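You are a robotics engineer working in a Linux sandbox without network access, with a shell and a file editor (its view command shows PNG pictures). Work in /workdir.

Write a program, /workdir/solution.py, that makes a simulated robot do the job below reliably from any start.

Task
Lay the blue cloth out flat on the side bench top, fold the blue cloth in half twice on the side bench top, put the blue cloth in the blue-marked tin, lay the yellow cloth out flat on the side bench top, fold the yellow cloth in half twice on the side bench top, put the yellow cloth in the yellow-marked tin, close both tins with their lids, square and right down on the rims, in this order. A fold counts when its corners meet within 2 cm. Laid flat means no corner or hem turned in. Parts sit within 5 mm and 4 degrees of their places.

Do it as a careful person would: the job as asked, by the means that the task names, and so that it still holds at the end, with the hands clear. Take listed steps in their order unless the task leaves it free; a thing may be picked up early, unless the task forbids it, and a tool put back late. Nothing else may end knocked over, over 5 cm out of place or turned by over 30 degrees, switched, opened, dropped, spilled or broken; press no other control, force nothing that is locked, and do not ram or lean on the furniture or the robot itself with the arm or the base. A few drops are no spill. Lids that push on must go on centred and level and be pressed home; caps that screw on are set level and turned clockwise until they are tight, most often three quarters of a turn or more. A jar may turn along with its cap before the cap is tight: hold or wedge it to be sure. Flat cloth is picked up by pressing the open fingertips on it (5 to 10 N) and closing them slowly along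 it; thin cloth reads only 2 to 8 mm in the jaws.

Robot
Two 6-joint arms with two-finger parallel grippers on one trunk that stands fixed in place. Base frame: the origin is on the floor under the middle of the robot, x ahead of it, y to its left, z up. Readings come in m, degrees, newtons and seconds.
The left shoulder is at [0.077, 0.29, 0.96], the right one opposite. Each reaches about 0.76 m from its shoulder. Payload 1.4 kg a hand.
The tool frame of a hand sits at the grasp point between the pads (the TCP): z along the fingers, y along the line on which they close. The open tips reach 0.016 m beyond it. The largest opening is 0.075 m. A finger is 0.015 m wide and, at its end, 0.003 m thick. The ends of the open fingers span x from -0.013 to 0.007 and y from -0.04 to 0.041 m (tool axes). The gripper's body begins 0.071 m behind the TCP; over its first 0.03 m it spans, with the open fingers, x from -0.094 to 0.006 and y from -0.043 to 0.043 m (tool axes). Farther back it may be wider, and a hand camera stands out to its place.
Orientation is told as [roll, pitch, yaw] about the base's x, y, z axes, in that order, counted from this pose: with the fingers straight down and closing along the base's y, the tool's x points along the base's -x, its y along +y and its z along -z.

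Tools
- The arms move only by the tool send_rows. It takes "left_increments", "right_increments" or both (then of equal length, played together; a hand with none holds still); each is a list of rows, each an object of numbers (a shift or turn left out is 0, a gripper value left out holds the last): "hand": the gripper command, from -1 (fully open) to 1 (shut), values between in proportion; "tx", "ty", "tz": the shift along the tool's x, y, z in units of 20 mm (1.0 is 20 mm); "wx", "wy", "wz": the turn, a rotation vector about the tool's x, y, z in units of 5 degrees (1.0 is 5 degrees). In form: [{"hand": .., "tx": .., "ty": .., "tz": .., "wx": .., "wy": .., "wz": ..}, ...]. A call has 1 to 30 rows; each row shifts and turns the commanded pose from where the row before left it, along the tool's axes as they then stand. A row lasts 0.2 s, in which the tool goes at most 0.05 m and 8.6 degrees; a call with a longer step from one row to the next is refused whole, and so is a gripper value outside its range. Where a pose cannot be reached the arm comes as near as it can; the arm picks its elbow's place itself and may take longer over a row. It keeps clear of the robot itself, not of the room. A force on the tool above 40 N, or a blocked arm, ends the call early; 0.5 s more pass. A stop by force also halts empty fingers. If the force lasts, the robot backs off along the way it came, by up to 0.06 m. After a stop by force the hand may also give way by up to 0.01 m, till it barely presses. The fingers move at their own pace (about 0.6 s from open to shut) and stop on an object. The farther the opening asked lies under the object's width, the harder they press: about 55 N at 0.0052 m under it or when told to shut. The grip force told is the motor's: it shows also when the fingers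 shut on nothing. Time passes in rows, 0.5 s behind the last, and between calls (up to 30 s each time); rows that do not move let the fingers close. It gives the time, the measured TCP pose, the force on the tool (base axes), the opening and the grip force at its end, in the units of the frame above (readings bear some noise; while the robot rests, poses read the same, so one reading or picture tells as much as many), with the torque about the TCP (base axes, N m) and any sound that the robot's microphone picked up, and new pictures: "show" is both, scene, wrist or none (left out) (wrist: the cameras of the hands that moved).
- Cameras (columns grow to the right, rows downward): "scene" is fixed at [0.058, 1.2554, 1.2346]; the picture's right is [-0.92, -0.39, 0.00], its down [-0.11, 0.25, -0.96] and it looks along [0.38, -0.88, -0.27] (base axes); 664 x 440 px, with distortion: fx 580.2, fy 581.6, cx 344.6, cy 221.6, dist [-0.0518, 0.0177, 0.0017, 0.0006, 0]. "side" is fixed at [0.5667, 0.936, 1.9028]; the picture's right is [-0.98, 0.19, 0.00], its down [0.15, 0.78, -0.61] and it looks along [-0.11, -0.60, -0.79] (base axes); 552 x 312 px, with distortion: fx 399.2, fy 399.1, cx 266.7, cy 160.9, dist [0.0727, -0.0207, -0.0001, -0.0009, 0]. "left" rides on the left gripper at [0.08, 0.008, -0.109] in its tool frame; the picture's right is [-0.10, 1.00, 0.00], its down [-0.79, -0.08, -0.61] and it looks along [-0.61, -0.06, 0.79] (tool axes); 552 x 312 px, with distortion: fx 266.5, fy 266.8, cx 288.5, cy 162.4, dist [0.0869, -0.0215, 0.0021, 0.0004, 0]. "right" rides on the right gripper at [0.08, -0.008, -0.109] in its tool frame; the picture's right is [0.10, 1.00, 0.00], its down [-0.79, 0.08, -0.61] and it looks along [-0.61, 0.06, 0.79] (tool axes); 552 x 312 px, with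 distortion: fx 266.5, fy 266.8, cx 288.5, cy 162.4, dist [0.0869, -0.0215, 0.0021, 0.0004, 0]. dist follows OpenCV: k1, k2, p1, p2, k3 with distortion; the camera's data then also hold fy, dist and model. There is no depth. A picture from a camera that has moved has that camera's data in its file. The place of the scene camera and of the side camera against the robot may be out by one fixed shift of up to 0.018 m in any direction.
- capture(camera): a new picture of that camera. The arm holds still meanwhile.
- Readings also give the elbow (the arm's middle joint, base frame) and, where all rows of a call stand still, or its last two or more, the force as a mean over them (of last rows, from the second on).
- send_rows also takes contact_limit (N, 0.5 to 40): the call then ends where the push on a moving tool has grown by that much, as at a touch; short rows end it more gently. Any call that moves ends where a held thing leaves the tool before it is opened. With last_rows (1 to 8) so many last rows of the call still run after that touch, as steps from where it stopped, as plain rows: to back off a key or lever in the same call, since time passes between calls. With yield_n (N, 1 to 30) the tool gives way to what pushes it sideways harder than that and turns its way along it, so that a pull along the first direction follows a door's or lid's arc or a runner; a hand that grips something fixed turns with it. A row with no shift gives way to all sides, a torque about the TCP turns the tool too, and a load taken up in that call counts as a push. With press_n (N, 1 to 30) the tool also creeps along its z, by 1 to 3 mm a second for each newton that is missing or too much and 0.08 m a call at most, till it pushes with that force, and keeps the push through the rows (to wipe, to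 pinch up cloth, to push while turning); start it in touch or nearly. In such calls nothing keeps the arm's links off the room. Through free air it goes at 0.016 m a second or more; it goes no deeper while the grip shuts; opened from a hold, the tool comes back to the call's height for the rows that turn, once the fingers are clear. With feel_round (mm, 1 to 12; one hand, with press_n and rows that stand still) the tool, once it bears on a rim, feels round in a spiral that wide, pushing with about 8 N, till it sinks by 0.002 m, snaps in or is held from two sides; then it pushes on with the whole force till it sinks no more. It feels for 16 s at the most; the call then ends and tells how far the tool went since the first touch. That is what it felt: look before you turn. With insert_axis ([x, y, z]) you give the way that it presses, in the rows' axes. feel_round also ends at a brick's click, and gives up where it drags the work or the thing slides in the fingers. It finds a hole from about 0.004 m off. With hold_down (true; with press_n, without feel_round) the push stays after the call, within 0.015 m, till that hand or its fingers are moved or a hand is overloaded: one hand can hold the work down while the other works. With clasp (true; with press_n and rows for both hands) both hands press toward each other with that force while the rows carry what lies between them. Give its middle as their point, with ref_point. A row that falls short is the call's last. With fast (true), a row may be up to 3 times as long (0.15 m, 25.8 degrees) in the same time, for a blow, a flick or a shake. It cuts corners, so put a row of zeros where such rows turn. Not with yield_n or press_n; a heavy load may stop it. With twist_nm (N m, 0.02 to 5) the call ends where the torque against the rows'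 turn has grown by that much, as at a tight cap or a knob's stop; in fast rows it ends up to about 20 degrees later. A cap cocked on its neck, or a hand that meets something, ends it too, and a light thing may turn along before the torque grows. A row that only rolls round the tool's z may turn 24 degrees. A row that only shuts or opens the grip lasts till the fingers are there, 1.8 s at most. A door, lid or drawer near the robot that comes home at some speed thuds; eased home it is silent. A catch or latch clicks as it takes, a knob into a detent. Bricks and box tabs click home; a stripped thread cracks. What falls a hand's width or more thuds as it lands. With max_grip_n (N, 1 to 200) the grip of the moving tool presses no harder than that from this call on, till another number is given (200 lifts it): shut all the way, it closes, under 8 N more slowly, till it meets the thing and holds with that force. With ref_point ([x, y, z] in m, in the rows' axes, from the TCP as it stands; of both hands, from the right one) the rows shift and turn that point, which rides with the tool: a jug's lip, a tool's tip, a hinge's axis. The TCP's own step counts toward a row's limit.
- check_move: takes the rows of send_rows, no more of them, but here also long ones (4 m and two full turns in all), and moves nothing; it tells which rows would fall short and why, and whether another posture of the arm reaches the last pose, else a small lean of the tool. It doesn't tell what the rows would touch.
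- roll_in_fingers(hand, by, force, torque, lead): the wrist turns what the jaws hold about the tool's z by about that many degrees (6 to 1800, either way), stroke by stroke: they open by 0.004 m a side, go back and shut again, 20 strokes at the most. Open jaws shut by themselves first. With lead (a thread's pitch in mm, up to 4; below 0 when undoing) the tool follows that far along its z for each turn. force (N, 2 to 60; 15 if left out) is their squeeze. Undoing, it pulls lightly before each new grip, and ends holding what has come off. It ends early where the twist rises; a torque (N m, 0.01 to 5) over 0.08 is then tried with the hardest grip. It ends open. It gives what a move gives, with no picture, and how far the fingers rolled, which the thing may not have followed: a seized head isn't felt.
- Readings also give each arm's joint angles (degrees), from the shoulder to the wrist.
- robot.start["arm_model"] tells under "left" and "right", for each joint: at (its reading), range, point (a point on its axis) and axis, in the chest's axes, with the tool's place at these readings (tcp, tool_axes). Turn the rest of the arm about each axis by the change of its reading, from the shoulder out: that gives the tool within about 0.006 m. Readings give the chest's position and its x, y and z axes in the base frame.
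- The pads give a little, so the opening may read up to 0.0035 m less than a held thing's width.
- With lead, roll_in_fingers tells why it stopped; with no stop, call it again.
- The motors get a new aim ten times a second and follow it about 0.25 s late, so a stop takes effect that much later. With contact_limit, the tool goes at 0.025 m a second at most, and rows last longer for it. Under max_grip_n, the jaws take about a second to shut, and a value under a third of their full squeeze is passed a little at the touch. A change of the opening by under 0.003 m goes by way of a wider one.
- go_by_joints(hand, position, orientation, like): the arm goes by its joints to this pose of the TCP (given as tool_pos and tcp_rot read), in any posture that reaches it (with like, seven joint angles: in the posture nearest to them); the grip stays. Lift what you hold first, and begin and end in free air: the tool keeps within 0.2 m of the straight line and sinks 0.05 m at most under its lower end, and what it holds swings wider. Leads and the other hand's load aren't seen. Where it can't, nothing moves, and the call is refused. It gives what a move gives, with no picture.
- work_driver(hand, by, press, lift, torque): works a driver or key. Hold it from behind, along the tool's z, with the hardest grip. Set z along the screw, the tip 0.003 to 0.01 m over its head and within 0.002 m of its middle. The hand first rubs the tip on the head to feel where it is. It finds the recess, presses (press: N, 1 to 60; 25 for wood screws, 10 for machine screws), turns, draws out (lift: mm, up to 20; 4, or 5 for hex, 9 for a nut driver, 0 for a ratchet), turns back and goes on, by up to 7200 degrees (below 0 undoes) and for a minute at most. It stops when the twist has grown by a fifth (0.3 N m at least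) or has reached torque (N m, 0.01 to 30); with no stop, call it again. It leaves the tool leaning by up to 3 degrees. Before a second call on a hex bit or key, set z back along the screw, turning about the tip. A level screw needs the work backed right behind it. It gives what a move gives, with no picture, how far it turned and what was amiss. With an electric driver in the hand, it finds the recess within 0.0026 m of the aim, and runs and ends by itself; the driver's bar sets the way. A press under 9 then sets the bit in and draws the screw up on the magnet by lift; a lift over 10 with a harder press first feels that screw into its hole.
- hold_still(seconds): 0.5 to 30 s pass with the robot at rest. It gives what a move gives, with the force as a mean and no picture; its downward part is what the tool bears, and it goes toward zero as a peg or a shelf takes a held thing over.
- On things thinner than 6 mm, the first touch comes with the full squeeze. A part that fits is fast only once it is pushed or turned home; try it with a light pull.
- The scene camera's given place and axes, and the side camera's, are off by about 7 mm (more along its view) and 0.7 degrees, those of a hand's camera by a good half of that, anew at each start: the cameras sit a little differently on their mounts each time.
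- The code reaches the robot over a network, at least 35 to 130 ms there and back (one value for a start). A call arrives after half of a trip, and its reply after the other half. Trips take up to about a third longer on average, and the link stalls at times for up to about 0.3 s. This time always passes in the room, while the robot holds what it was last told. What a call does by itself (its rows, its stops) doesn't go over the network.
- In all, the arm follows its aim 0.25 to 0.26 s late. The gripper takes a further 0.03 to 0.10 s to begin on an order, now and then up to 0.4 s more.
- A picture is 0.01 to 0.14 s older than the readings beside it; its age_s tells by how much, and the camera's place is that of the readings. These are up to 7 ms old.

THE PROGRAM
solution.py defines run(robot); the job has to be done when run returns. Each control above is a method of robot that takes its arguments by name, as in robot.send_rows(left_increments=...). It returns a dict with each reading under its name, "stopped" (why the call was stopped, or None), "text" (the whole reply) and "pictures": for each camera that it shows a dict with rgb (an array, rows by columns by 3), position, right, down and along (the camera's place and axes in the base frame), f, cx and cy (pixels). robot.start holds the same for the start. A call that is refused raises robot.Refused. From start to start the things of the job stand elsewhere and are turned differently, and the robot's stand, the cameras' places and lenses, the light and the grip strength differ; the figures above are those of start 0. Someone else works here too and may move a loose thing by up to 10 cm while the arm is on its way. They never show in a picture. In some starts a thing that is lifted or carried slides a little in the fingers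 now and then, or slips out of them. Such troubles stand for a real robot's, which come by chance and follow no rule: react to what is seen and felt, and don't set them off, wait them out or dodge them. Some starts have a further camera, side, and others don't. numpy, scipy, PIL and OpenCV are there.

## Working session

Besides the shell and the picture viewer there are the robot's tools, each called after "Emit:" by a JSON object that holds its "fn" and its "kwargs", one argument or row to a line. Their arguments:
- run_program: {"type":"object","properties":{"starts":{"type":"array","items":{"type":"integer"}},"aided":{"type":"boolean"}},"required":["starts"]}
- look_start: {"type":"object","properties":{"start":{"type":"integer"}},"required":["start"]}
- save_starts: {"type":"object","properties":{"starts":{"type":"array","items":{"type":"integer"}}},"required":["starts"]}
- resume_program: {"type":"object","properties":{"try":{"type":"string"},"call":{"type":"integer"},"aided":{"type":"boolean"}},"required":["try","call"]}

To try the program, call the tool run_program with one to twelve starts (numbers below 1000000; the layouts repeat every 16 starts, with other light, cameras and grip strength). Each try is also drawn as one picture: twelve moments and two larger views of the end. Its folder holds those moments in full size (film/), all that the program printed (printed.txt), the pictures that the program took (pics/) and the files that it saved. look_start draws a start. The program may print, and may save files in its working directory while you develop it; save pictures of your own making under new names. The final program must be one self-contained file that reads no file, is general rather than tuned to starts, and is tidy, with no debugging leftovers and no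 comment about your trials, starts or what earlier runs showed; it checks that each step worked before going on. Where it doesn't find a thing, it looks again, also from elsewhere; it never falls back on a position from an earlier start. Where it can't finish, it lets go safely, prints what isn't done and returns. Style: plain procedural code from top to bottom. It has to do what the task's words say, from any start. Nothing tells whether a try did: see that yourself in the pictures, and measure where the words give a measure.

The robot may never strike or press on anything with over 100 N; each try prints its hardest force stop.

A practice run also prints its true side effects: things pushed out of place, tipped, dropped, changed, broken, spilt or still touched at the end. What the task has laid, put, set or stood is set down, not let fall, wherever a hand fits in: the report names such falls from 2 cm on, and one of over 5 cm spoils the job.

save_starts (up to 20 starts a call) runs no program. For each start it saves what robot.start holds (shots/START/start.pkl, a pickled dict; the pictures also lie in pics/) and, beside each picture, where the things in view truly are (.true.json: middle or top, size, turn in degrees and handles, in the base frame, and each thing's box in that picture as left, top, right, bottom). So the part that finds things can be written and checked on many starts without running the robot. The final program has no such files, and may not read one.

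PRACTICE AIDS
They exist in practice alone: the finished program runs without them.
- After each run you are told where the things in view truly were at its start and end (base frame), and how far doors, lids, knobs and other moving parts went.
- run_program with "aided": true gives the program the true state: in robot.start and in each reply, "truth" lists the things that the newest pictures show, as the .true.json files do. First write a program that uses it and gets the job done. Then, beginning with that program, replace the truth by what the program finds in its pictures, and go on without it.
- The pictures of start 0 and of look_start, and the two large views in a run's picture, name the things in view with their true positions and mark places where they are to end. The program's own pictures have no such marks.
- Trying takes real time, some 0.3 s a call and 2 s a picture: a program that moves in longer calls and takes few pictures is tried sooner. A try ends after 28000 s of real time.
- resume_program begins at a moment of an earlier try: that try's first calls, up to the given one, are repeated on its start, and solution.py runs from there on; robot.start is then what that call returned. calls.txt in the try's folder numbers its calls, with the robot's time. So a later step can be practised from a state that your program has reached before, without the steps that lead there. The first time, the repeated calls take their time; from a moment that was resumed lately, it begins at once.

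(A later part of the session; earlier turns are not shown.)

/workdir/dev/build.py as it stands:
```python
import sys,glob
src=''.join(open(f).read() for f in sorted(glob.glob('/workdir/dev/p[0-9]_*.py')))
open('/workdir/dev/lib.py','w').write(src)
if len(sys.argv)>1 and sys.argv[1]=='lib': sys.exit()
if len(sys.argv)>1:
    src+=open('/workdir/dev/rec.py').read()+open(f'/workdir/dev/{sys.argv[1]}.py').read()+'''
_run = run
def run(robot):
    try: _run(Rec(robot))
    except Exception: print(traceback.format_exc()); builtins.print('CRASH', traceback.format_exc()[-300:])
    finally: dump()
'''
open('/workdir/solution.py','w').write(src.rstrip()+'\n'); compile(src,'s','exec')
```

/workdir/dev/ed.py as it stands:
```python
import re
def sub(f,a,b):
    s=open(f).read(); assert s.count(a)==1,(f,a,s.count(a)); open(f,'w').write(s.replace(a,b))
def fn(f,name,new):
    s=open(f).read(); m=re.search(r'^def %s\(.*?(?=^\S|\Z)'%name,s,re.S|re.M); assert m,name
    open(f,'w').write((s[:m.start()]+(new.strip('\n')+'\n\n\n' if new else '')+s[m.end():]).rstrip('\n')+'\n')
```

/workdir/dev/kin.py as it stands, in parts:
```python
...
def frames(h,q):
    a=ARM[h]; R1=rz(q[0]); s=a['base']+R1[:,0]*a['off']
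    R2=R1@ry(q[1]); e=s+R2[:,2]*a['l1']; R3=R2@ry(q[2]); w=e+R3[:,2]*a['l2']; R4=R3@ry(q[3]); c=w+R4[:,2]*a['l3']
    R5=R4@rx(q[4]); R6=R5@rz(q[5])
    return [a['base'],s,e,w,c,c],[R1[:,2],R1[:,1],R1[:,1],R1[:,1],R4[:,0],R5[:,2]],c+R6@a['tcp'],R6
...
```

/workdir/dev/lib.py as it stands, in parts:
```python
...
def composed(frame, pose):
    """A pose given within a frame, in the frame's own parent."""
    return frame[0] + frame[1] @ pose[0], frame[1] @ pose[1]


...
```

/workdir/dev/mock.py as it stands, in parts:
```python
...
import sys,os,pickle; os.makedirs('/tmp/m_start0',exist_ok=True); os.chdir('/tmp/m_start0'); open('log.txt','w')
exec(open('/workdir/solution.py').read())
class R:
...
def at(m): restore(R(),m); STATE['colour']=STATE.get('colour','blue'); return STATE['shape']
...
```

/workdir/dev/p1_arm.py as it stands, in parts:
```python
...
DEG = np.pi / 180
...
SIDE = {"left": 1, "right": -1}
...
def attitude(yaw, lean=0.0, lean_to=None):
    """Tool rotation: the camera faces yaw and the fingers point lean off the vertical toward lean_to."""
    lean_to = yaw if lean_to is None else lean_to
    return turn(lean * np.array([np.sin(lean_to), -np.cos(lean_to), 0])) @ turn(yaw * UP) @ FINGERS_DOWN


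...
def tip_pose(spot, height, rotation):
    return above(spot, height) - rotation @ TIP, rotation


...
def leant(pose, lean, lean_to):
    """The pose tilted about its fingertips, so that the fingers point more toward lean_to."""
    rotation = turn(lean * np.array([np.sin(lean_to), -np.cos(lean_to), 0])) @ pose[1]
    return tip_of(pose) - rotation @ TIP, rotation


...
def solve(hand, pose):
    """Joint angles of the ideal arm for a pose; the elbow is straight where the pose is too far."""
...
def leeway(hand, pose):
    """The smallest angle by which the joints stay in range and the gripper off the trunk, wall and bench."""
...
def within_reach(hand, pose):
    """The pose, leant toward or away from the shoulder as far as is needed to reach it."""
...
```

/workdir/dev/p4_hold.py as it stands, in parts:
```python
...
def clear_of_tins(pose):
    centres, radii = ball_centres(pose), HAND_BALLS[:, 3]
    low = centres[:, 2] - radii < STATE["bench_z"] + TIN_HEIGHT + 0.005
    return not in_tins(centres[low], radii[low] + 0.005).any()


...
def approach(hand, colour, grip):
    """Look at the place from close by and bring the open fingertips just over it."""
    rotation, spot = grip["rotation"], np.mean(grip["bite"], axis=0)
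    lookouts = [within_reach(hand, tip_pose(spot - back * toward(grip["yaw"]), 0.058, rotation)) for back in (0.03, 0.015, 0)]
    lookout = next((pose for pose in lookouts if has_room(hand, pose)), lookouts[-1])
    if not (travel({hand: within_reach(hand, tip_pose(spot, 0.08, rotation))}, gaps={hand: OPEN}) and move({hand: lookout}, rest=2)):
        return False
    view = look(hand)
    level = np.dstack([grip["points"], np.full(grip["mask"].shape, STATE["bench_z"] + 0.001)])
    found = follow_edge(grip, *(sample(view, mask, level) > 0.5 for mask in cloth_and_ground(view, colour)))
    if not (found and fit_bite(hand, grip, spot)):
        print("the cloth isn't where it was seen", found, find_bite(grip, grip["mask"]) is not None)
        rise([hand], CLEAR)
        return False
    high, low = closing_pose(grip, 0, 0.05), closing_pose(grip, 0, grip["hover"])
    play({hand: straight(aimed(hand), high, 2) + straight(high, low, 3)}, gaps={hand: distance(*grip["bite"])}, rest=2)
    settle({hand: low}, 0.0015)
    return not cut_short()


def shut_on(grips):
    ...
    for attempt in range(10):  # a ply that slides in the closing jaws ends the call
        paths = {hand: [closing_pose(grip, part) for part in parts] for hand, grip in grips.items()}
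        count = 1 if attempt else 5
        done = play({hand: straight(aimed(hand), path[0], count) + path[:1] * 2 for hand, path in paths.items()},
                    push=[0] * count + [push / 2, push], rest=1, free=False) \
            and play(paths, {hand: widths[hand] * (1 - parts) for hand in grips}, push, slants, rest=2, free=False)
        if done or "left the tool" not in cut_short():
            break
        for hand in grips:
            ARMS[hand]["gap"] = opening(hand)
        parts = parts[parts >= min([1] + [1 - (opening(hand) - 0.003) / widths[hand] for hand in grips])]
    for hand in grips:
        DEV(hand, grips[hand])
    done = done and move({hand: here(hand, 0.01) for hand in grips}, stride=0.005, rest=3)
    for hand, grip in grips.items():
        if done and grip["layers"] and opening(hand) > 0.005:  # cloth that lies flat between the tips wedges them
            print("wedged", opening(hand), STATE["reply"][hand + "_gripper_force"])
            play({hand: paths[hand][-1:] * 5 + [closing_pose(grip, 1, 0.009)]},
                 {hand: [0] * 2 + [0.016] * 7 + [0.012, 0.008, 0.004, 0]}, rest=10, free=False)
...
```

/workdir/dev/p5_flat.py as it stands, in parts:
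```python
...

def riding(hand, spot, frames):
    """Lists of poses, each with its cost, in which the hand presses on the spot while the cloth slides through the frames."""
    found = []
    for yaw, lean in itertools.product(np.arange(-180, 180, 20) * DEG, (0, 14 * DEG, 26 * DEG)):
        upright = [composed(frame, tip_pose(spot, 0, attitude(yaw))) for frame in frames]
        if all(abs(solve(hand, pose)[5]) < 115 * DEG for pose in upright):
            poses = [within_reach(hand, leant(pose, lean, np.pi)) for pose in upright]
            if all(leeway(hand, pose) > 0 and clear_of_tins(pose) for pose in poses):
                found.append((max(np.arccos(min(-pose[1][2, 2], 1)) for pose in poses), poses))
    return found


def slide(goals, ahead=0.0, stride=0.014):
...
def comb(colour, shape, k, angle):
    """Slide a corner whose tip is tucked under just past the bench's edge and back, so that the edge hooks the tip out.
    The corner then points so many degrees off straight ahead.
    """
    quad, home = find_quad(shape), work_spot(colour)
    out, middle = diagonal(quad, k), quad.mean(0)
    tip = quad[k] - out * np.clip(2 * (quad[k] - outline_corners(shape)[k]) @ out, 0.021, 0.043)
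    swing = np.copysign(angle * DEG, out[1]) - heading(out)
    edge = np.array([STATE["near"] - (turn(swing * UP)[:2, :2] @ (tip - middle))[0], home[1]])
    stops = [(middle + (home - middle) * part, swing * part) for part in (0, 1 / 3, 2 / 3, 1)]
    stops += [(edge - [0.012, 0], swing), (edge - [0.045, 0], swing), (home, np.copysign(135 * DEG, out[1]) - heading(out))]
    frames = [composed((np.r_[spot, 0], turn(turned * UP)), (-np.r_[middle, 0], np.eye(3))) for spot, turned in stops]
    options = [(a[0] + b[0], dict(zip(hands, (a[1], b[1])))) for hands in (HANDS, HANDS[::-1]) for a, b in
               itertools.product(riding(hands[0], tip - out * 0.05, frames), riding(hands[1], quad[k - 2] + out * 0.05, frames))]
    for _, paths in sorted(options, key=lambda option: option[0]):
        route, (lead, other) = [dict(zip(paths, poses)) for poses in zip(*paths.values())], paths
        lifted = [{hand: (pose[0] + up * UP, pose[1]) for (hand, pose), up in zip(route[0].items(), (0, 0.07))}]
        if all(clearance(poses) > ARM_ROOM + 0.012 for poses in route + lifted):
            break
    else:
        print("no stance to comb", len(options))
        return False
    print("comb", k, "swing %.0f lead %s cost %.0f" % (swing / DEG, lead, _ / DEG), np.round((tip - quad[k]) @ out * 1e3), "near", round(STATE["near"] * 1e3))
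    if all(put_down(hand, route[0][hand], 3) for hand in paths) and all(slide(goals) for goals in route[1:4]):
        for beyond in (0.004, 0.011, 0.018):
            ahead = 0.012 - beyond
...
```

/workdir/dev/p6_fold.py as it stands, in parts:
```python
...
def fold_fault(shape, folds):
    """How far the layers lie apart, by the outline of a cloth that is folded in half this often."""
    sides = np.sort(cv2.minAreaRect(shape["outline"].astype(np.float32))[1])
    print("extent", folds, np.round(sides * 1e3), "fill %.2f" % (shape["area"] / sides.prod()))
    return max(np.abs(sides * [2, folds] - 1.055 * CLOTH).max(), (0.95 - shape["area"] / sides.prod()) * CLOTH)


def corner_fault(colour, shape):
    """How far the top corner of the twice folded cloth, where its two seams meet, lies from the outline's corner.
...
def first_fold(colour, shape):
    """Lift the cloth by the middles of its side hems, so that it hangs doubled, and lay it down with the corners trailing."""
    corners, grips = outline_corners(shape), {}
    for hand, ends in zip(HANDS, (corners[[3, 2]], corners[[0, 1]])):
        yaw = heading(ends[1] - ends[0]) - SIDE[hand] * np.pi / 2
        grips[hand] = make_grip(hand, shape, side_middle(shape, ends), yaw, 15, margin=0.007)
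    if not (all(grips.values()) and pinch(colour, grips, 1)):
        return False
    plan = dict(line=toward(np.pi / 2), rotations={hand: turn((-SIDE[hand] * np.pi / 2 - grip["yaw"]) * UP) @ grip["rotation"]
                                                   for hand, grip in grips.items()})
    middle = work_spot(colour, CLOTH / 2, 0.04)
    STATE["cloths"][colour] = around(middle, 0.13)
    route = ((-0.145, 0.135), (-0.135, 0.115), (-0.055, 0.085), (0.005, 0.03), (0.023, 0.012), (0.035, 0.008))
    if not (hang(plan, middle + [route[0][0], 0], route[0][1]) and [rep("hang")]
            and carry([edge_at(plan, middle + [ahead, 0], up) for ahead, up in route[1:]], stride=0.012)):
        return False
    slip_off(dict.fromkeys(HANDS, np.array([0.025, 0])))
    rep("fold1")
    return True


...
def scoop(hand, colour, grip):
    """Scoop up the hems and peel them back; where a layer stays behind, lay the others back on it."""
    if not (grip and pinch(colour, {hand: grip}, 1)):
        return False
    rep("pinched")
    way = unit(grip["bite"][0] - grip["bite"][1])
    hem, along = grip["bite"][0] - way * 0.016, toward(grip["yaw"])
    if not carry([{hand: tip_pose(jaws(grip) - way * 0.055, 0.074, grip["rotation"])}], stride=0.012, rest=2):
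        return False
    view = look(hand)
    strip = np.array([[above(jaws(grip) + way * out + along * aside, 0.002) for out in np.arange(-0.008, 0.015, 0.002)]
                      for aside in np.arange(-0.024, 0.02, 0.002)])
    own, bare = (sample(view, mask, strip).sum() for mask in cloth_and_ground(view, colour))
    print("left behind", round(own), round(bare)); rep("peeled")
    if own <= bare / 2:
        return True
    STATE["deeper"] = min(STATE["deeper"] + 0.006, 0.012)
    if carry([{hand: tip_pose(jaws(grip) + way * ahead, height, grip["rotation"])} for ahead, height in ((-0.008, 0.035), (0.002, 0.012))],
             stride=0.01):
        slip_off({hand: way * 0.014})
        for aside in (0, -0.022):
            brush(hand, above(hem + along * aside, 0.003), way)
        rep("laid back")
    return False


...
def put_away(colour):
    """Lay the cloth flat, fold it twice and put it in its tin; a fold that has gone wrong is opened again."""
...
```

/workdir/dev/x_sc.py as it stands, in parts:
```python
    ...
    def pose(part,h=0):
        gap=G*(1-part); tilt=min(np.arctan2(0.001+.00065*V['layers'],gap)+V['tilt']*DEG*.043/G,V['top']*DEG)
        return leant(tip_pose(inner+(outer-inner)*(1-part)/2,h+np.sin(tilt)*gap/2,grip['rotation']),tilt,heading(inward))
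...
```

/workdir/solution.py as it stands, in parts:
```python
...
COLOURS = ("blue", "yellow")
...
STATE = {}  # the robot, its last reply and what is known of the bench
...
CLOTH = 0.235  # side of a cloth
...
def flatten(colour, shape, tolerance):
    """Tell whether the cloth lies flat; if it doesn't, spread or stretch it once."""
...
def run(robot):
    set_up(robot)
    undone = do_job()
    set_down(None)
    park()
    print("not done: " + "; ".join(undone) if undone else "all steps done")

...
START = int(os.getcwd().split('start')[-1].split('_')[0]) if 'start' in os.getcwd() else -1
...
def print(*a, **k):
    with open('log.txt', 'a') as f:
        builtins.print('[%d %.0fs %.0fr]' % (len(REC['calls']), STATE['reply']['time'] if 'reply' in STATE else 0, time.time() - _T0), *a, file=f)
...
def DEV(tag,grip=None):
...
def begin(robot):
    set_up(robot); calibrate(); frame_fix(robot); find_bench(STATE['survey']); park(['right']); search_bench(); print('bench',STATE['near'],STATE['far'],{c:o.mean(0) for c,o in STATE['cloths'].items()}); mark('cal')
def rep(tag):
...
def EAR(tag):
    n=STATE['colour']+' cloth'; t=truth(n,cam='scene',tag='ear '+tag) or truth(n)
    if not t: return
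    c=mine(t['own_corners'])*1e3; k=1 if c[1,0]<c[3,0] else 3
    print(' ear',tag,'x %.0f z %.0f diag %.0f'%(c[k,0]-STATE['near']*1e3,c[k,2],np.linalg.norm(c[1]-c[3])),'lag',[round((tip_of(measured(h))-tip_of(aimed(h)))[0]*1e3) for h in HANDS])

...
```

```bash
cd /workdir/dev; python3 - <<'E'
from ed import *
import glob,re
f='p6_fold.py'
sub(f,'own <= bare / 2','own <= bare / 3')
sub(f,' and [rep("hang")]\n','\n'); sub(f,' and [rep("hang")]','')
sub('p4_hold.py','''    for hand in grips:
        DEV(hand, grips[hand])
''','''    [DEV(hand, grips[hand]) for hand in grips]
''')
sub('p4_hold.py','''print("the cloth isn't where it was seen", found''','''print("the cloth isn't where it was seen", found''')
for f in sorted(glob.glob('p[0-9]_*.py')):
    L=open(f).read().split('\n')
    for i,l in enumerate(L):
        if re.search(r'\b(print|rep|DEV|OVER|mark|EAR)\(|STATE\["colour"\]',l) and 'not done' not in l: L[i]=l+'  #DEV'; print(f[:2],l.strip()[:60])
    open(f,'w').write('\n'.join(L))
sub('build.py',"open('/workdir/solution.py'","if len(sys.argv)==1: src='\\n'.join(l for l in src.split('\\n') if not l.endswith('#DEV'))\nopen('/workdir/solution.py'")
E
python3 build.py; python3 -m pyflakes ../solution.py 2>&1 | head; wc ../solution.py
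cat > x_flat.py <<'E'

LIMIT=1100
def OVER(): return STATE['reply']['time']>LIMIT
def run(robot):
    begin(robot)
    for colour in COLOURS[::1-2*(START//16%2)]:
        STATE['colour']=colour; print('COLOUR',colour)
        if not put_away(colour): break
E
python3 build.py x_flat; python3 mock.py <<'E'
import glob
for r,ms in (('079_start4',(84,200,413)),('079_start14',(84,107)),('079_start36',(298,377)),('079_start21',(258,))):
  for m in ms:
    s=at(f'{r}/mark_{m}.pkl'); STATE.update(area=.45*CLOTH**2*(m==258),stalls=0); t=time.time(); print('==',r,m); flatten(STATE['colour'],s,.007); print('t %.1f'%(time.time()-t))
s=at('079_start4/mark_521.pkl'); views_of=lambda *a:[]; print(fold_fault(s,2),corner_fault('blue',s))
E
```

```text
p1 print("move cut short:", cut_short())
p2 print(f"calibrated on {len(sightings)} sightings, misfit {mi
p4 print("   follow", shift, "%.2f" % score.flat[best])
p4 print("the cloth isn't where it was seen", found, find_bite(
p4 [DEV(hand, grips[hand]) for hand in grips]
p4 print("wedged", opening(hand), STATE["reply"][hand + "_gripp
p4 print("taut at %.3f of %.3f" % (span(), plan["width"]))
p5 print("laid")
p5 print("flat? area %.2f" % (shape["area"] / CLOTH ** 2), np.r
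p5 print("  stroked", *[(hand[0], np.round(tip_of(a)[:2], 2), r
p5 print("no stance")
p5 print("no stance to comb", len(options))
p5 print("comb", k, "swing %.0f lead %s cost %.0f" % (swing / D
p5 print("plan: way", plan["way"], "cost %.1f" % plan["cost"])
p6 print("extent", folds, np.round(sides * 1e3), "fill %.2f" % 
p6 print("extent corner s%.2f d%.0f r%.0f" % (score.max(), dist
p6 rep("fold1")
p6 rep("pinched")
p6 print("left behind", round(own), round(bare)); rep("peeled")
p6 rep("laid back")
p6 rep("off")
p6 rep("fold2")
p6 rep("drawn")
p6 rep("in")
p6 rep("off")
p6 rep("stowed")
p6 print("tin", np.round(tin * 1e3))
p6 print("in tin?", np.sum(over), [find_lettering(view, colour)
p6 if OVER(): return False
p6 STATE["shape"] = shape; DEV("state"); mark("round")
p7 print("lid", np.round(knob * 1e3), np.round((spot - knob) * 
p7 print("tins moved", np.round((middle - (a + b) / 2) * 1e3, 1
p7 print("knob", [np.round((on_level(view, pixel, base + KNOB)[
p7 print("the lid isn't where it was seen")
p7 print("lid corners", np.round(np.array(heights) * 1e3, 1))
p8 STATE["colour"] = colour
python3.13: No module named pyflakes
  2014  13101 103408 ../solution.py
[0 157s 0r] == 079_start4 84
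[0 157s 0r] plan: way -1 cost 12.1
[0 174s 0r]   pinch right [0.28 0.16] yaw 64 lean 18 corner 0 off nan gap 2.0 tilt -0.0 outer -1,-0.0 inner 1,-0.0 F -1,1 T 0.02
[0 188s 0r]   pinch left [0.21 0.35] yaw 64 lean 0 corner 0 off nan gap 2.0 tilt -0.0 outer -1,-0.0 inner 1,-0.0 F 2,-1 T -0.03
[0 217s 1r] taut at 0.317 of 0.317
[0 224s 1r] laid
[0 231s 1r] t 0.7
[0 382s 1r] == 079_start4 200
[0 382s 1r] flat? area 0.96 [25.  6. 30. -1. 33. 11.] [176. 112. 118. 120.] [17.  7.  4.  5.]
[0 382s 3r] no stance to comb 196
[0 382s 6r] no stance to comb 284
[0 382s 8r] no stance to comb 33
[0 382s 9r] plan: way 1 cost 2.5
[0 394s 9r]   pinch right [ 0.51 -0.04] yaw 45 lean 15 corner 0 off nan gap 2.0 tilt 0.0 outer -1,-0.0 inner 1,-0.0 F -2,-0 T 0.04
[0 408s 9r]   pinch left [0.52 0.19] yaw -44 lean 0 corner 0 off nan gap 2.0 tilt 0.0 outer -1,-0.0 inner 1,-0.0 F -2,1 T 0.02
[0 431s 9r] taut at 0.311 of 0.311
[0 438s 9r] laid
[0 445s 9r] t 8.4
[0 742s 9r] == 079_start4 413
[0 742s 9r] flat? area 1.03 [ 4. -0. -0. 10. 12. -3.] [119. 108. 109. 115.] [7. 3. 4. 4.]
[0 756s 9r]   stroked ('r', array([ 0.29, -0.02]), 19, ' 19,-0.0 F -0,1 ') ('l', array([0.52, 0.18]), 19, ' 20,-0.0 F 0,2')
[0 771s 10r]   stroked ('r', array([ 0.51, -0.05]), 13, ' 14,-0.0 F 1,1') ('l', array([0.3 , 0.19]), 13, ' 13,-0.0 F 0,2 ')
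[0 773s 10r] t 0.6
[0 157s 10r] == 079_start14 84
[0 157s 10r] plan: way 1 cost 11.7
[0 180s 10r]   pinch right [0.37 0.24] yaw 60 lean 42 corner 0 off nan gap 2.0 tilt -0.0 outer -1,-0.1 inner 1,-0.1 F 0,1 T -0.03
[0 180s 10r]   pinch left [0.36 0.45] yaw -49 lean 0 corner 0 off nan gap 2.0 tilt 0.0 outer -1,-0.0 inner 1,-0.0 F 1,0 T 0.01
[0 208s 10r] taut at 0.317 of 0.317
[0 214s 10r] laid
[0 222s 10r] t 0.5
[0 192s 10r] == 079_start14 107
[0 192s 11r] plan: way -1 cost 14.7
[0 206s 11r]   pinch right [0.37 0.24] yaw 60 lean 42 corner 0 off nan gap 2.0 tilt -0.0 outer -1,-0.1 inner 1,-0.1 F -2,0 T -0.03
[0 221s 11r]   pinch left [0.33 0.41] yaw 52 lean 0 corner 0 off nan gap 2.0 tilt -0.0 outer -1,-0.0 inner 1,-0.0 F 1,-0 T 0.01
[0 252s 11r] taut at 0.318 of 0.317
[0 259s 11r] laid
[0 266s 11r] t 0.8
[0 575s 11r] == 079_start36 298
[0 575s 11r] flat? area 0.96 [-3.  4. 26. 23.  6. 29.] [117. 138. 106. 133.] [ 5. 12.  7.  6.]
[0 593s 11r]   stroked ('r', array([ 0.28, -0.03]), 16, ' 16,-0.0 F 0,-1 ') ('l', array([0.47, 0.21]), 16, ' 17,-0.0 F -0,-1 ')
[0 608s 12r]   stroked ('r', array([ 0.48, -0.01]), 28, ' 29,-0.0 F -1,-1') ('l', array([0.27, 0.19]), 28, ' 28,-0.0 F 1,-1 ')
[0 610s 12r] t 0.6
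[0 712s 12r] == 079_start36 377
[0 712s 12r] flat? area 1.01 [ 5.  1.  1. 10.  2.  9.] [ 97. 128.  99. 164.] [1. 7. 0. 4.]
[0 733s 12r]   stroked ('r', array([ 0.5 , -0.01]), 18, ' 19,-0.0 F 2,0 ') ('l', array([0.27, 0.19]), 18, ' 18,-0.0 F 3,0 ')
[0 735s 12r] t 0.3
[0 531s 12r] == 079_start21 258
[0 531s 12r] plan: way -1 cost 1.6
[0 541s 12r]   pinch right [ 0.54 -0.11] yaw 6 lean 18 corner 0 off nan gap 2.0 tilt -0.0 outer -1,-0.0 inner 1,-0.0 F -0,1 T -0.01
[0 558s 12r]   pinch left [0.4  0.06] yaw 70 lean 0 corner 0 off nan gap 2.0 tilt -0.0 outer -1,-0.0 inner 1,-0.0 F 3,0 T 0.00
[0 582s 12r] taut at 0.316 of 0.315
[0 589s 12r] laid
[0 596s 12r] t 0.6
[0 915s 12r] extent 2 [124. 140.] fill 0.93
[0 915s 12r] extent corner s0.98 d20 r27
[0 915s 12r] 0.031157387685775778 0.020483500915779773
```

```bash
cd /workdir/dev; python3 - <<'E'
from ed import *
f='p5_flat.py'
fn(f,'riding','''
def riding(hand, spot, frames):
    """Lists of poses, each with its cost, in which the hand presses on the spot while the cloth slides through the frames."""
    found = []
    for yaw, (lean, way) in itertools.product(np.arange(-180, 180, 20) * DEG, ((0, 0), (14, 180), (26, 180), (16, 120), (30, 120))):
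        upright = [composed(frame, tip_pose(spot, 0, attitude(yaw))) for frame in frames]
        if all(abs(solve(hand, pose)[5]) < 115 * DEG for pose in upright):
            poses = [within_reach(hand, leant(pose, lean * DEG, -SIDE[hand] * way * DEG)) for pose in upright]
            if all(leeway(hand, pose) > 0 and clear_of_tins(pose) for pose in poses):
                found.append((max(np.arccos(min(-pose[1][2, 2], 1)) for pose in poses), poses))
    return found
''')
sub(f,'for poses in route + lifted)','for poses in route[::-1] + lifted)')
sub(f,'(edge - [0.045, 0], swing)','(edge - [0.04, 0], swing)')
E
python3 build.py x_flat; python3 mock.py <<'E' | grep -v "pinch\|taut\|laid"
for r,ms in (('079_start4',(200,)),('079_start36',(377,))):
  for m in ms:
   for k in range(4):
    s=at(f'{r}/mark_{m}.pkl'); t=time.time(); any(comb('blue',s,k,a) for a in (140,155,125)); print('t %.1f'%(time.time()-t))
E
```

```text
[0 382s 4r] comb 0 swing -7 lead right cost 43 -34.0 near 162
[0 422s 4r] t 3.9
[0 382s 6r] comb 1 swing -93 lead right cost 34 -21.0 near 162
[0 426s 6r] t 2.6
[0 382s 9r] no stance to comb 180
[0 382s 11r] no stance to comb 180
[0 382s 14r] comb 2 swing 80 lead left cost 68 -21.0 near 162
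[0 422s 14r] t 7.6
[0 382s 18r] comb 3 swing 2 lead left cost 35 -21.0 near 162
[0 421s 18r] t 4.0
[0 712s 22r] comb 0 swing -9 lead right cost 28 -21.0 near 162
[0 754s 22r] t 4.1
[0 712s 25r] comb 1 swing -101 lead right cost 44 -21.0 near 162
[0 759s 25r] t 2.7
[0 712s 28r] comb 2 swing 89 lead left cost 62 -21.0 near 162
[0 752s 28r] t 3.0
[0 712s 32r] comb 3 swing 1 lead left cost 42 -21.0 near 162
[0 751s 32r] t 4.2
```

Emit:
{"fn": "run_program", "kwargs": {
  "starts": [0,17,53,6,24,9,26,11,28,15,4,14],
  "aided": true
}}

```text
start 0: the program ran to its end; ended at 1156 s after 567 calls; force stops 0; side effects: none; picture: runs/080_start0/film.png
truly, at the start (base frame, m): blue cloth middle [0.391, 0.293, 0.744], its own corners [[0.364, 0.39, 0.733], [0.393, 0.325, 0.731], [0.427, 0.254, 0.742], [0.334, 0.336, 0.731]], 29% lying open; side bench top top [0.534, -0.04, 0.73], turned -90.0 degrees; blue-marked tin top [0.404, -0.22, 0.733], turned -90.0 degrees; yellow cloth middle [0.631, 0.311, 0.746], its own corners [[0.539, 0.385, 0.738], [0.576, 0.339, 0.731], [0.733, 0.276, 0.731], [0.698, 0.356, 0.732]], 30% lying open; yellow-marked tin top [0.586, -0.22, 0.733], turned -90.0 degrees; square tin lid middle [0.395, -0.431, 0.747], turned -93.0 degrees; square tin lid middle [0.638, -0.43, 0.747], turned 92.0 degrees; strapped tin pair middle [0.495, -0.22, 0.75], turned -90.0 degrees
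truly, at the end (base frame, m): blue cloth middle [0.407, 0.051, 0.734], its own corners [[0.287, 0.177, 0.732], [0.294, -0.06, 0.745], [0.523, -0.021, 0.731], [0.525, 0.159, 0.741]], 87% lying open; side bench top top [0.534, -0.04, 0.73], turned -90.0 degrees; yellow cloth middle [0.631, 0.311, 0.746], its own corners [[0.539, 0.385, 0.738], [0.576, 0.339, 0.731], [0.733, 0.276, 0.731], [0.698, 0.356, 0.732]], 30% lying open; yellow-marked tin top [0.586, -0.22, 0.733], turned -90.0 degrees; square tin lid middle [0.395, -0.431, 0.747], turned -93.0 degrees; square tin lid middle [0.638, -0.43, 0.747], turned 92.0 degrees; strapped tin pair middle [0.495, -0.22, 0.75], turned -90.0 degrees

start 17: the program ran to its end; ended at 1121 s after 620 calls; force stops 0; side effects: none; picture: runs/080_start17/film.png
truly, at the start (base frame, m): blue cloth middle [0.357, 0.35, 0.745], its own corners [[0.324, 0.455, 0.731], [0.368, 0.383, 0.731], [0.375, 0.291, 0.76], [0.292, 0.393, 0.731]], 31% lying open; side bench top top [0.534, 0.01, 0.73], turned -90.0 degrees; blue-marked tin top [0.404, -0.17, 0.733], turned -90.0 degrees; yellow cloth middle [0.638, 0.291, 0.746], its own corners [[0.534, 0.35, 0.735], [0.576, 0.297, 0.731], [0.74, 0.247, 0.731], [0.714, 0.344, 0.731]], 32% lying open; yellow-marked tin top [0.586, -0.17, 0.733], turned -90.0 degrees; square tin lid middle [0.395, -0.374, 0.747], turned -80.0 degrees; square tin lid middle [0.666, -0.364, 0.747], turned -92.0 degrees; strapped tin pair middle [0.495, -0.17, 0.75], turned -90.0 degrees
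truly, at the end (base frame, m): blue cloth middle [0.447, 0.301, 0.737], its own corners [[0.571, 0.395, 0.731], [0.501, 0.199, 0.731], [0.398, 0.314, 0.743], [0.486, 0.308, 0.731]], 46% lying open; side bench top top [0.534, 0.01, 0.73], turned -90.0 degrees; yellow cloth middle [0.346, 0.147, 0.736], its own corners [[0.344, -0.019, 0.737], [0.408, 0.137, 0.731], [0.306, 0.304, 0.731], [0.384, 0.183, 0.74]], 35% lying open; yellow-marked tin top [0.586, -0.171, 0.733], turned -90.0 degrees; square tin lid middle [0.395, -0.374, 0.747], turned -80.0 degrees; square tin lid middle [0.666, -0.364, 0.747], turned -92.0 degrees; strapped tin pair middle [0.495, -0.171, 0.75], turned -90.0 degrees

start 53: the program ran to its end; ended at 1129 s after 595 calls; force stops 0; side effects: none; picture: runs/080_start53/film.png
truly, at the start (base frame, m): blue cloth middle [0.34, 0.295, 0.741], its own corners [[0.304, 0.392, 0.736], [0.334, 0.327, 0.731], [0.371, 0.203, 0.74], [0.282, 0.344, 0.731]], 32% lying open; side bench top top [0.434, -0.04, 0.73], turned -90.0 degrees; blue-marked tin top [0.304, -0.22, 0.733], turned -90.0 degrees; yellow cloth middle [0.548, 0.312, 0.747], its own corners [[0.43, 0.311, 0.735], [0.488, 0.284, 0.73], [0.657, 0.321, 0.731], [0.598, 0.381, 0.731]], 30% lying open; yellow-marked tin top [0.486, -0.22, 0.733], turned -90.0 degrees; square tin lid middle [0.286, -0.438, 0.747], turned -85.0 degrees; square tin lid middle [0.564, -0.436, 0.747], turned -92.0 degrees; strapped tin pair middle [0.395, -0.22, 0.75], turned -90.0 degrees
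truly, at the end (base frame, m): blue cloth middle [0.343, 0.295, 0.74], its own corners [[0.309, 0.393, 0.736], [0.335, 0.328, 0.731], [0.374, 0.228, 0.742], [0.279, 0.344, 0.731]], 33% lying open; side bench top top [0.434, -0.04, 0.73], turned -90.0 degrees; blue-marked tin top [0.303, -0.222, 0.733], turned -90.0 degrees; yellow cloth middle [0.382, 0.031, 0.733], its own corners [[0.271, 0.13, 0.748], [0.46, 0.149, 0.732], [0.516, -0.076, 0.732], [0.276, -0.102, 0.731]], 93% lying open; yellow-marked tin top [0.485, -0.221, 0.733], turned -90.0 degrees; square tin lid middle [0.286, -0.438, 0.747], turned -85.0 degrees; square tin lid middle [0.564, -0.436, 0.747], turned -92.0 degrees; strapped tin pair middle [0.394, -0.221, 0.75], turned -90.0 degrees

start 6: the program ran to its end; ended at 1117 s after 610 calls; force stops 0; side effects: none; picture: runs/080_start6/film.png
truly, at the start (base frame, m): blue cloth middle [0.386, 0.224, 0.745], its own corners [[0.341, 0.307, 0.731], [0.382, 0.243, 0.731], [0.387, 0.202, 0.757], [0.324, 0.278, 0.731]], 31% lying open; side bench top top [0.534, -0.14, 0.73], turned -90.0 degrees; blue-marked tin top [0.404, -0.32, 0.733], turned -90.0 degrees; yellow cloth middle [0.571, 0.174, 0.748], its own corners [[0.51, 0.262, 0.731], [0.531, 0.204, 0.731], [0.648, 0.132, 0.733], [0.535, 0.2, 0.758]], 21% lying open; yellow-marked tin top [0.586, -0.32, 0.733], turned -90.0 degrees; square tin lid middle [0.398, -0.525, 0.747], turned -80.0 degrees; square tin lid middle [0.645, -0.525, 0.747], turned -100.0 degrees; strapped tin pair middle [0.495, -0.32, 0.75], turned -90.0 degrees
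truly, at the end (base frame, m): blue cloth middle [0.373, 0.004, 0.735], its own corners [[0.32, 0.064, 0.733], [0.314, 0.055, 0.731], [0.335, 0.071, 0.733], [0.317, 0.054, 0.733]], 27% lying open; side bench top top [0.534, -0.14, 0.73], turned -90.0 degrees; blue-marked tin top [0.404, -0.32, 0.733], turned -90.0 degrees; yellow cloth middle [0.566, 0.172, 0.744], its own corners [[0.51, 0.261, 0.731], [0.531, 0.204, 0.731], [0.634, 0.123, 0.733], [0.54, 0.213, 0.76]], 22% lying open; yellow-marked tin top [0.586, -0.32, 0.733], turned -90.0 degrees; square tin lid middle [0.398, -0.525, 0.747], turned -80.0 degrees; square tin lid middle [0.645, -0.525, 0.747], turned -100.0 degrees; strapped tin pair middle [0.495, -0.32, 0.75], turned -90.0 degrees

start 24: the program ran to its end; ended at 1138 s after 590 calls; force stops 0; side effects: none; picture: runs/080_start24/film.png
truly, at the start (base frame, m): blue cloth middle [0.331, 0.227, 0.746], its own corners [[0.285, 0.315, 0.731], [0.335, 0.258, 0.731], [0.353, 0.159, 0.772], [0.294, 0.245, 0.731]], 30% lying open; side bench top top [0.434, -0.04, 0.73], turned -90.0 degrees; blue-marked tin top [0.304, -0.22, 0.733], turned -90.0 degrees; yellow cloth middle [0.513, 0.245, 0.747], its own corners [[0.403, 0.266, 0.736], [0.459, 0.249, 0.731], [0.623, 0.255, 0.731], [0.504, 0.289, 0.742]], 26% lying open; yellow-marked tin top [0.486, -0.22, 0.733], turned -90.0 degrees; square tin lid middle [0.299, -0.44, 0.747], turned -90.0 degrees; square tin lid middle [0.565, -0.427, 0.747], turned -99.0 degrees; strapped tin pair middle [0.395, -0.22, 0.75], turned -90.0 degrees
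truly, at the end (base frame, m): blue cloth middle [0.582, 0.137, 0.739], its own corners [[0.577, 0.119, 0.731], [0.518, 0.196, 0.731], [0.491, 0.134, 0.731], [0.6, 0.156, 0.73]], 34% lying open; side bench top top [0.434, -0.04, 0.73], turned -90.0 degrees; blue-marked tin top [0.299, -0.227, 0.733], turned -91.0 degrees; yellow cloth middle [0.376, 0.016, 0.74], its own corners [[0.345, 0.058, 0.737], [0.466, -0.002, 0.738], [0.315, -0.113, 0.733], [0.394, 0.036, 0.73]], 40% lying open; yellow-marked tin top [0.481, -0.231, 0.733], turned -91.0 degrees; square tin lid middle [0.299, -0.44, 0.747], turned -90.0 degrees; square tin lid middle [0.565, -0.427, 0.747], turned -99.0 degrees; strapped tin pair middle [0.39, -0.229, 0.75], turned -91.0 degrees

start 9: the program ran to its end; ended at 1183 s after 595 calls; force stops 0; side effects: none; picture: runs/080_start9/film.png
truly, at the start (base frame, m): blue cloth middle [0.427, 0.18, 0.746], its own corners [[0.399, 0.284, 0.731], [0.412, 0.207, 0.731], [0.438, 0.054, 0.78], [0.374, 0.233, 0.731]], 33% lying open; side bench top top [0.534, -0.09, 0.73], turned -90.0 degrees; blue-marked tin top [0.404, -0.27, 0.733], turned -90.0 degrees; yellow cloth middle [0.669, 0.225, 0.744], its own corners [[0.571, 0.286, 0.734], [0.595, 0.222, 0.731], [0.757, 0.194, 0.731], [0.76, 0.288, 0.732]], 38% lying open; yellow-marked tin top [0.586, -0.27, 0.733], turned -90.0 degrees; square tin lid middle [0.384, -0.486, 0.747], turned -95.0 degrees; square tin lid middle [0.652, -0.471, 0.747], turned -98.0 degrees; strapped tin pair middle [0.495, -0.27, 0.75], turned -90.0 degrees
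truly, at the end (base frame, m): blue cloth middle [0.403, 0.043, 0.733], its own corners [[0.534, -0.059, 0.735], [0.311, -0.093, 0.731], [0.268, 0.141, 0.735], [0.502, 0.16, 0.732]], 91% lying open; side bench top top [0.534, -0.09, 0.73], turned -90.0 degrees; blue-marked tin top [0.404, -0.27, 0.733], turned -90.0 degrees; yellow cloth middle [0.669, 0.225, 0.744], its own corners [[0.571, 0.286, 0.734], [0.595, 0.222, 0.731], [0.757, 0.194, 0.731], [0.76, 0.288, 0.732]], 38% lying open; yellow-marked tin top [0.586, -0.27, 0.733], turned -90.0 degrees; square tin lid middle [0.384, -0.486, 0.747], turned -95.0 degrees; square tin lid middle [0.652, -0.471, 0.747], turned -98.0 degrees; strapped tin pair middle [0.495, -0.27, 0.75], turned -90.0 degrees

start 26: the program ran to its end; ended at 1168 s after 618 calls; force stops 1, the hardest at 40 N; side effects: none; picture: runs/080_start26/film.png
truly, at the start (base frame, m): blue cloth middle [0.312, 0.219, 0.747], its own corners [[0.277, 0.302, 0.731], [0.298, 0.254, 0.733], [0.345, 0.179, 0.75], [0.261, 0.262, 0.731]], 28% lying open; side bench top top [0.484, -0.04, 0.73], turned -90.0 degrees; blue-marked tin top [0.354, -0.22, 0.733], turned -90.0 degrees; yellow cloth middle [0.494, 0.258, 0.747], its own corners [[0.381, 0.281, 0.736], [0.438, 0.251, 0.731], [0.593, 0.273, 0.731], [0.544, 0.329, 0.742]], 26% lying open; yellow-marked tin top [0.536, -0.22, 0.733], turned -90.0 degrees; square tin lid middle [0.327, -0.416, 0.747], turned -88.0 degrees; square tin lid middle [0.583, -0.432, 0.747], turned -85.0 degrees; strapped tin pair middle [0.445, -0.22, 0.75], turned -90.0 degrees
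truly, at the end (base frame, m): blue cloth middle [0.3, 0.238, 0.744], its own corners [[0.287, 0.33, 0.732], [0.296, 0.276, 0.734], [0.305, 0.207, 0.753], [0.252, 0.286, 0.732]], 29% lying open; side bench top top [0.484, -0.04, 0.73], turned -90.0 degrees; blue-marked tin top [0.354, -0.223, 0.733], turned -90.0 degrees; yellow cloth middle [0.407, 0.035, 0.732], its own corners [[0.295, 0.145, 0.745], [0.53, 0.147, 0.74], [0.515, -0.082, 0.737], [0.286, -0.079, 0.731]], 94% lying open; square tin lid middle [0.327, -0.416, 0.747], turned -88.0 degrees; square tin lid middle [0.583, -0.432, 0.747], turned -85.0 degrees; strapped tin pair middle [0.445, -0.222, 0.75], turned -90.0 degrees

start 11: the program ran to its end; ended at 1120 s after 621 calls; force stops 0; side effects: none; picture: runs/080_start11/film.png
truly, at the start (base frame, m): blue cloth middle [0.427, 0.161, 0.744], its own corners [[0.383, 0.248, 0.731], [0.421, 0.19, 0.731], [0.448, 0.113, 0.756], [0.365, 0.209, 0.731]], 32% lying open; side bench top top [0.534, -0.14, 0.73], turned -90.0 degrees; blue-marked tin top [0.404, -0.32, 0.733], turned -90.0 degrees; yellow cloth middle [0.651, 0.153, 0.748], its own corners [[0.549, 0.203, 0.735], [0.581, 0.143, 0.731], [0.756, 0.15, 0.731], [0.658, 0.163, 0.762]], 27% lying open; yellow-marked tin top [0.586, -0.32, 0.733], turned -90.0 degrees; square tin lid middle [0.401, -0.534, 0.747], turned -86.0 degrees; square tin lid middle [0.65, -0.509, 0.747], turned -90.0 degrees; strapped tin pair middle [0.495, -0.32, 0.75], turned -90.0 degrees
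truly, at the end (base frame, m): blue cloth middle [0.471, -0.002, 0.732], its own corners [[0.347, 0.112, 0.743], [0.57, 0.119, 0.736], [0.597, -0.122, 0.731], [0.36, -0.127, 0.731]], 97% lying open; side bench top top [0.534, -0.14, 0.73], turned -90.0 degrees; blue-marked tin top [0.404, -0.32, 0.733], turned -90.0 degrees; yellow cloth middle [0.651, 0.153, 0.748], its own corners [[0.549, 0.203, 0.735], [0.581, 0.143, 0.731], [0.756, 0.15, 0.731], [0.658, 0.163, 0.762]], 27% lying open; yellow-marked tin top [0.586, -0.32, 0.733], turned -90.0 degrees; square tin lid middle [0.401, -0.534, 0.747], turned -86.0 degrees; square tin lid middle [0.65, -0.509, 0.747], turned -90.0 degrees; strapped tin pair middle [0.495, -0.32, 0.75], turned -90.0 degrees

start 28: the program ran to its end; ended at 1126 s after 621 calls; force stops 0; side effects: none; picture: runs/080_start28/film.png
truly, at the start (base frame, m): blue cloth middle [0.378, 0.237, 0.743], its own corners [[0.348, 0.342, 0.731], [0.391, 0.269, 0.731], [0.391, 0.083, 0.731], [0.307, 0.282, 0.731]], 44% lying open; side bench top top [0.484, -0.04, 0.73], turned -90.0 degrees; blue-marked tin top [0.354, -0.22, 0.733], turned -90.0 degrees; yellow cloth middle [0.578, 0.267, 0.741], its own corners [[0.479, 0.34, 0.731], [0.529, 0.294, 0.731], [0.65, 0.243, 0.731], [0.651, 0.326, 0.731]], 34% lying open; yellow-marked tin top [0.536, -0.22, 0.733], turned -90.0 degrees; square tin lid middle [0.327, -0.425, 0.747], turned -89.0 degrees; square tin lid middle [0.549, -0.42, 0.747], turned -88.0 degrees; strapped tin pair middle [0.445, -0.22, 0.75], turned -90.0 degrees
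truly, at the end (base frame, m): blue cloth middle [0.368, 0.203, 0.74], its own corners [[0.379, 0.315, 0.731], [0.354, 0.22, 0.731], [0.399, 0.134, 0.741], [0.298, 0.121, 0.732]], 33% lying open; side bench top top [0.484, -0.04, 0.73], turned -90.0 degrees; blue-marked tin top [0.353, -0.223, 0.733], turned -89.0 degrees; yellow cloth middle [0.37, 0.059, 0.739], its own corners [[0.379, 0.051, 0.731], [0.308, -0.028, 0.736], [0.497, 0.048, 0.731], [0.452, 0.043, 0.731]], 49% lying open; yellow-marked tin top [0.535, -0.221, 0.733], turned -89.0 degrees; square tin lid middle [0.327, -0.425, 0.747], turned -89.0 degrees; square tin lid middle [0.549, -0.42, 0.747], turned -88.0 degrees; strapped tin pair middle [0.444, -0.222, 0.75], turned -89.0 degrees

start 15: the program ran to its end; ended at 1122 s after 611 calls; force stops 0; side effects: none; picture: runs/080_start15/film.png
truly, at the start (base frame, m): blue cloth middle [0.36, 0.285, 0.745], its own corners [[0.453, 0.33, 0.772], [0.318, 0.325, 0.771], [0.284, 0.214, 0.731], [0.431, 0.184, 0.763]], 47% lying open; side bench top top [0.484, -0.04, 0.73], turned -90.0 degrees; blue-marked tin top [0.354, -0.22, 0.733], turned -90.0 degrees; yellow cloth middle [0.518, 0.298, 0.745], its own corners [[0.416, 0.367, 0.731], [0.454, 0.3, 0.73], [0.615, 0.268, 0.731], [0.578, 0.354, 0.731]], 32% lying open; yellow-marked tin top [0.536, -0.22, 0.733], turned -90.0 degrees; square tin lid middle [0.339, -0.428, 0.747], turned -82.0 degrees; square tin lid middle [0.587, -0.415, 0.747], turned -88.0 degrees; strapped tin pair middle [0.445, -0.22, 0.75], turned -90.0 degrees
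truly, at the end (base frame, m): blue cloth middle [0.351, -0.203, 0.739], its own corners [[0.299, -0.144, 0.735], [0.309, -0.142, 0.742], [0.314, -0.143, 0.746], [0.311, -0.143, 0.755]], 26% lying open; side bench top top [0.484, -0.04, 0.73], turned -90.0 degrees; blue-marked tin top [0.354, -0.22, 0.733], turned -90.0 degrees; yellow cloth middle [0.428, 0.065, 0.733], its own corners [[0.291, -0.034, 0.731], [0.517, -0.052, 0.731], [0.548, 0.171, 0.733], [0.363, 0.187, 0.741]], 90% lying open; yellow-marked tin top [0.536, -0.22, 0.733], turned -90.0 degrees; square tin lid middle [0.339, -0.428, 0.747], turned -82.0 degrees; square tin lid middle [0.587, -0.415, 0.747], turned -88.0 degrees; strapped tin pair middle [0.445, -0.22, 0.75], turned -90.0 degrees

start 4: the program ran to its end; ended at 1120 s after 603 calls; force stops 0; side effects: none; picture: runs/080_start4/film.png
truly, at the start (base frame, m): blue cloth middle [0.264, 0.274, 0.744], its own corners [[0.217, 0.357, 0.731], [0.272, 0.301, 0.731], [0.297, 0.221, 0.746], [0.225, 0.326, 0.731]], 30% lying open; side bench top top [0.434, 0.01, 0.73], turned -90.0 degrees; blue-marked tin top [0.304, -0.17, 0.733], turned -90.0 degrees; yellow cloth middle [0.51, 0.283, 0.744], its own corners [[0.408, 0.342, 0.732], [0.432, 0.307, 0.731], [0.611, 0.282, 0.731], [0.588, 0.325, 0.732]], 27% lying open; yellow-marked tin top [0.486, -0.17, 0.733], turned -90.0 degrees; square tin lid middle [0.279, -0.377, 0.747], turned -93.0 degrees; square tin lid middle [0.581, -0.374, 0.747], turned -97.0 degrees; strapped tin pair middle [0.395, -0.17, 0.75], turned -90.0 degrees
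truly, at the end (base frame, m): blue cloth middle [0.408, 0.073, 0.732], its own corners [[0.525, 0.193, 0.734], [0.295, 0.178, 0.741], [0.294, -0.053, 0.735], [0.523, -0.042, 0.745]], 97% lying open; side bench top top [0.434, 0.01, 0.73], turned -90.0 degrees; blue-marked tin top [0.299, -0.184, 0.733], turned -87.0 degrees; yellow cloth middle [0.51, 0.283, 0.744], its own corners [[0.408, 0.342, 0.732], [0.432, 0.307, 0.731], [0.611, 0.282, 0.731], [0.588, 0.325, 0.732]], 27% lying open; yellow-marked tin top [0.481, -0.175, 0.733], turned -87.0 degrees; square tin lid middle [0.279, -0.377, 0.747], turned -93.0 degrees; square tin lid middle [0.581, -0.374, 0.747], turned -97.0 degrees; strapped tin pair middle [0.39, -0.179, 0.75], turned -87.0 degrees

start 14: the program ran to its end; ended at 1142 s after 617 calls; force stops 0; side effects: none; picture: runs/080_start14/film.png
truly, at the start (base frame, m): blue cloth middle [0.389, 0.355, 0.743], its own corners [[0.381, 0.455, 0.732], [0.392, 0.389, 0.731], [0.393, 0.276, 0.744], [0.354, 0.417, 0.731]], 32% lying open; side bench top top [0.484, 0.01, 0.73], turned -90.0 degrees; blue-marked tin top [0.354, -0.17, 0.733], turned -90.0 degrees; yellow cloth middle [0.603, 0.297, 0.744], its own corners [[0.499, 0.353, 0.731], [0.549, 0.312, 0.731], [0.711, 0.255, 0.731], [0.664, 0.37, 0.732]], 35% lying open; yellow-marked tin top [0.536, -0.17, 0.733], turned -90.0 degrees; square tin lid middle [0.375, -0.387, 0.747], turned -94.0 degrees; square tin lid middle [0.612, -0.377, 0.747], turned 99.0 degrees; strapped tin pair middle [0.445, -0.17, 0.75], turned -90.0 degrees
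truly, at the end (base frame, m): blue cloth middle [0.348, -0.174, 0.738], its own corners [[0.3, -0.112, 0.74], [0.303, -0.115, 0.738], [0.294, -0.12, 0.748], [0.292, -0.119, 0.749]], 27% lying open; side bench top top [0.484, 0.01, 0.73], turned -90.0 degrees; yellow cloth middle [0.422, 0.112, 0.733], its own corners [[0.36, 0.232, 0.731], [0.359, 0.229, 0.731], [0.365, -0.011, 0.731], [0.381, -0.014, 0.731]], 50% lying open; yellow-marked tin top [0.536, -0.17, 0.733], turned -90.0 degrees; square tin lid middle [0.375, -0.387, 0.747], turned -94.0 degrees; square tin lid middle [0.612, -0.377, 0.747], turned 99.0 degrees; strapped tin pair middle [0.445, -0.17, 0.75], turned -90.0 degrees
```

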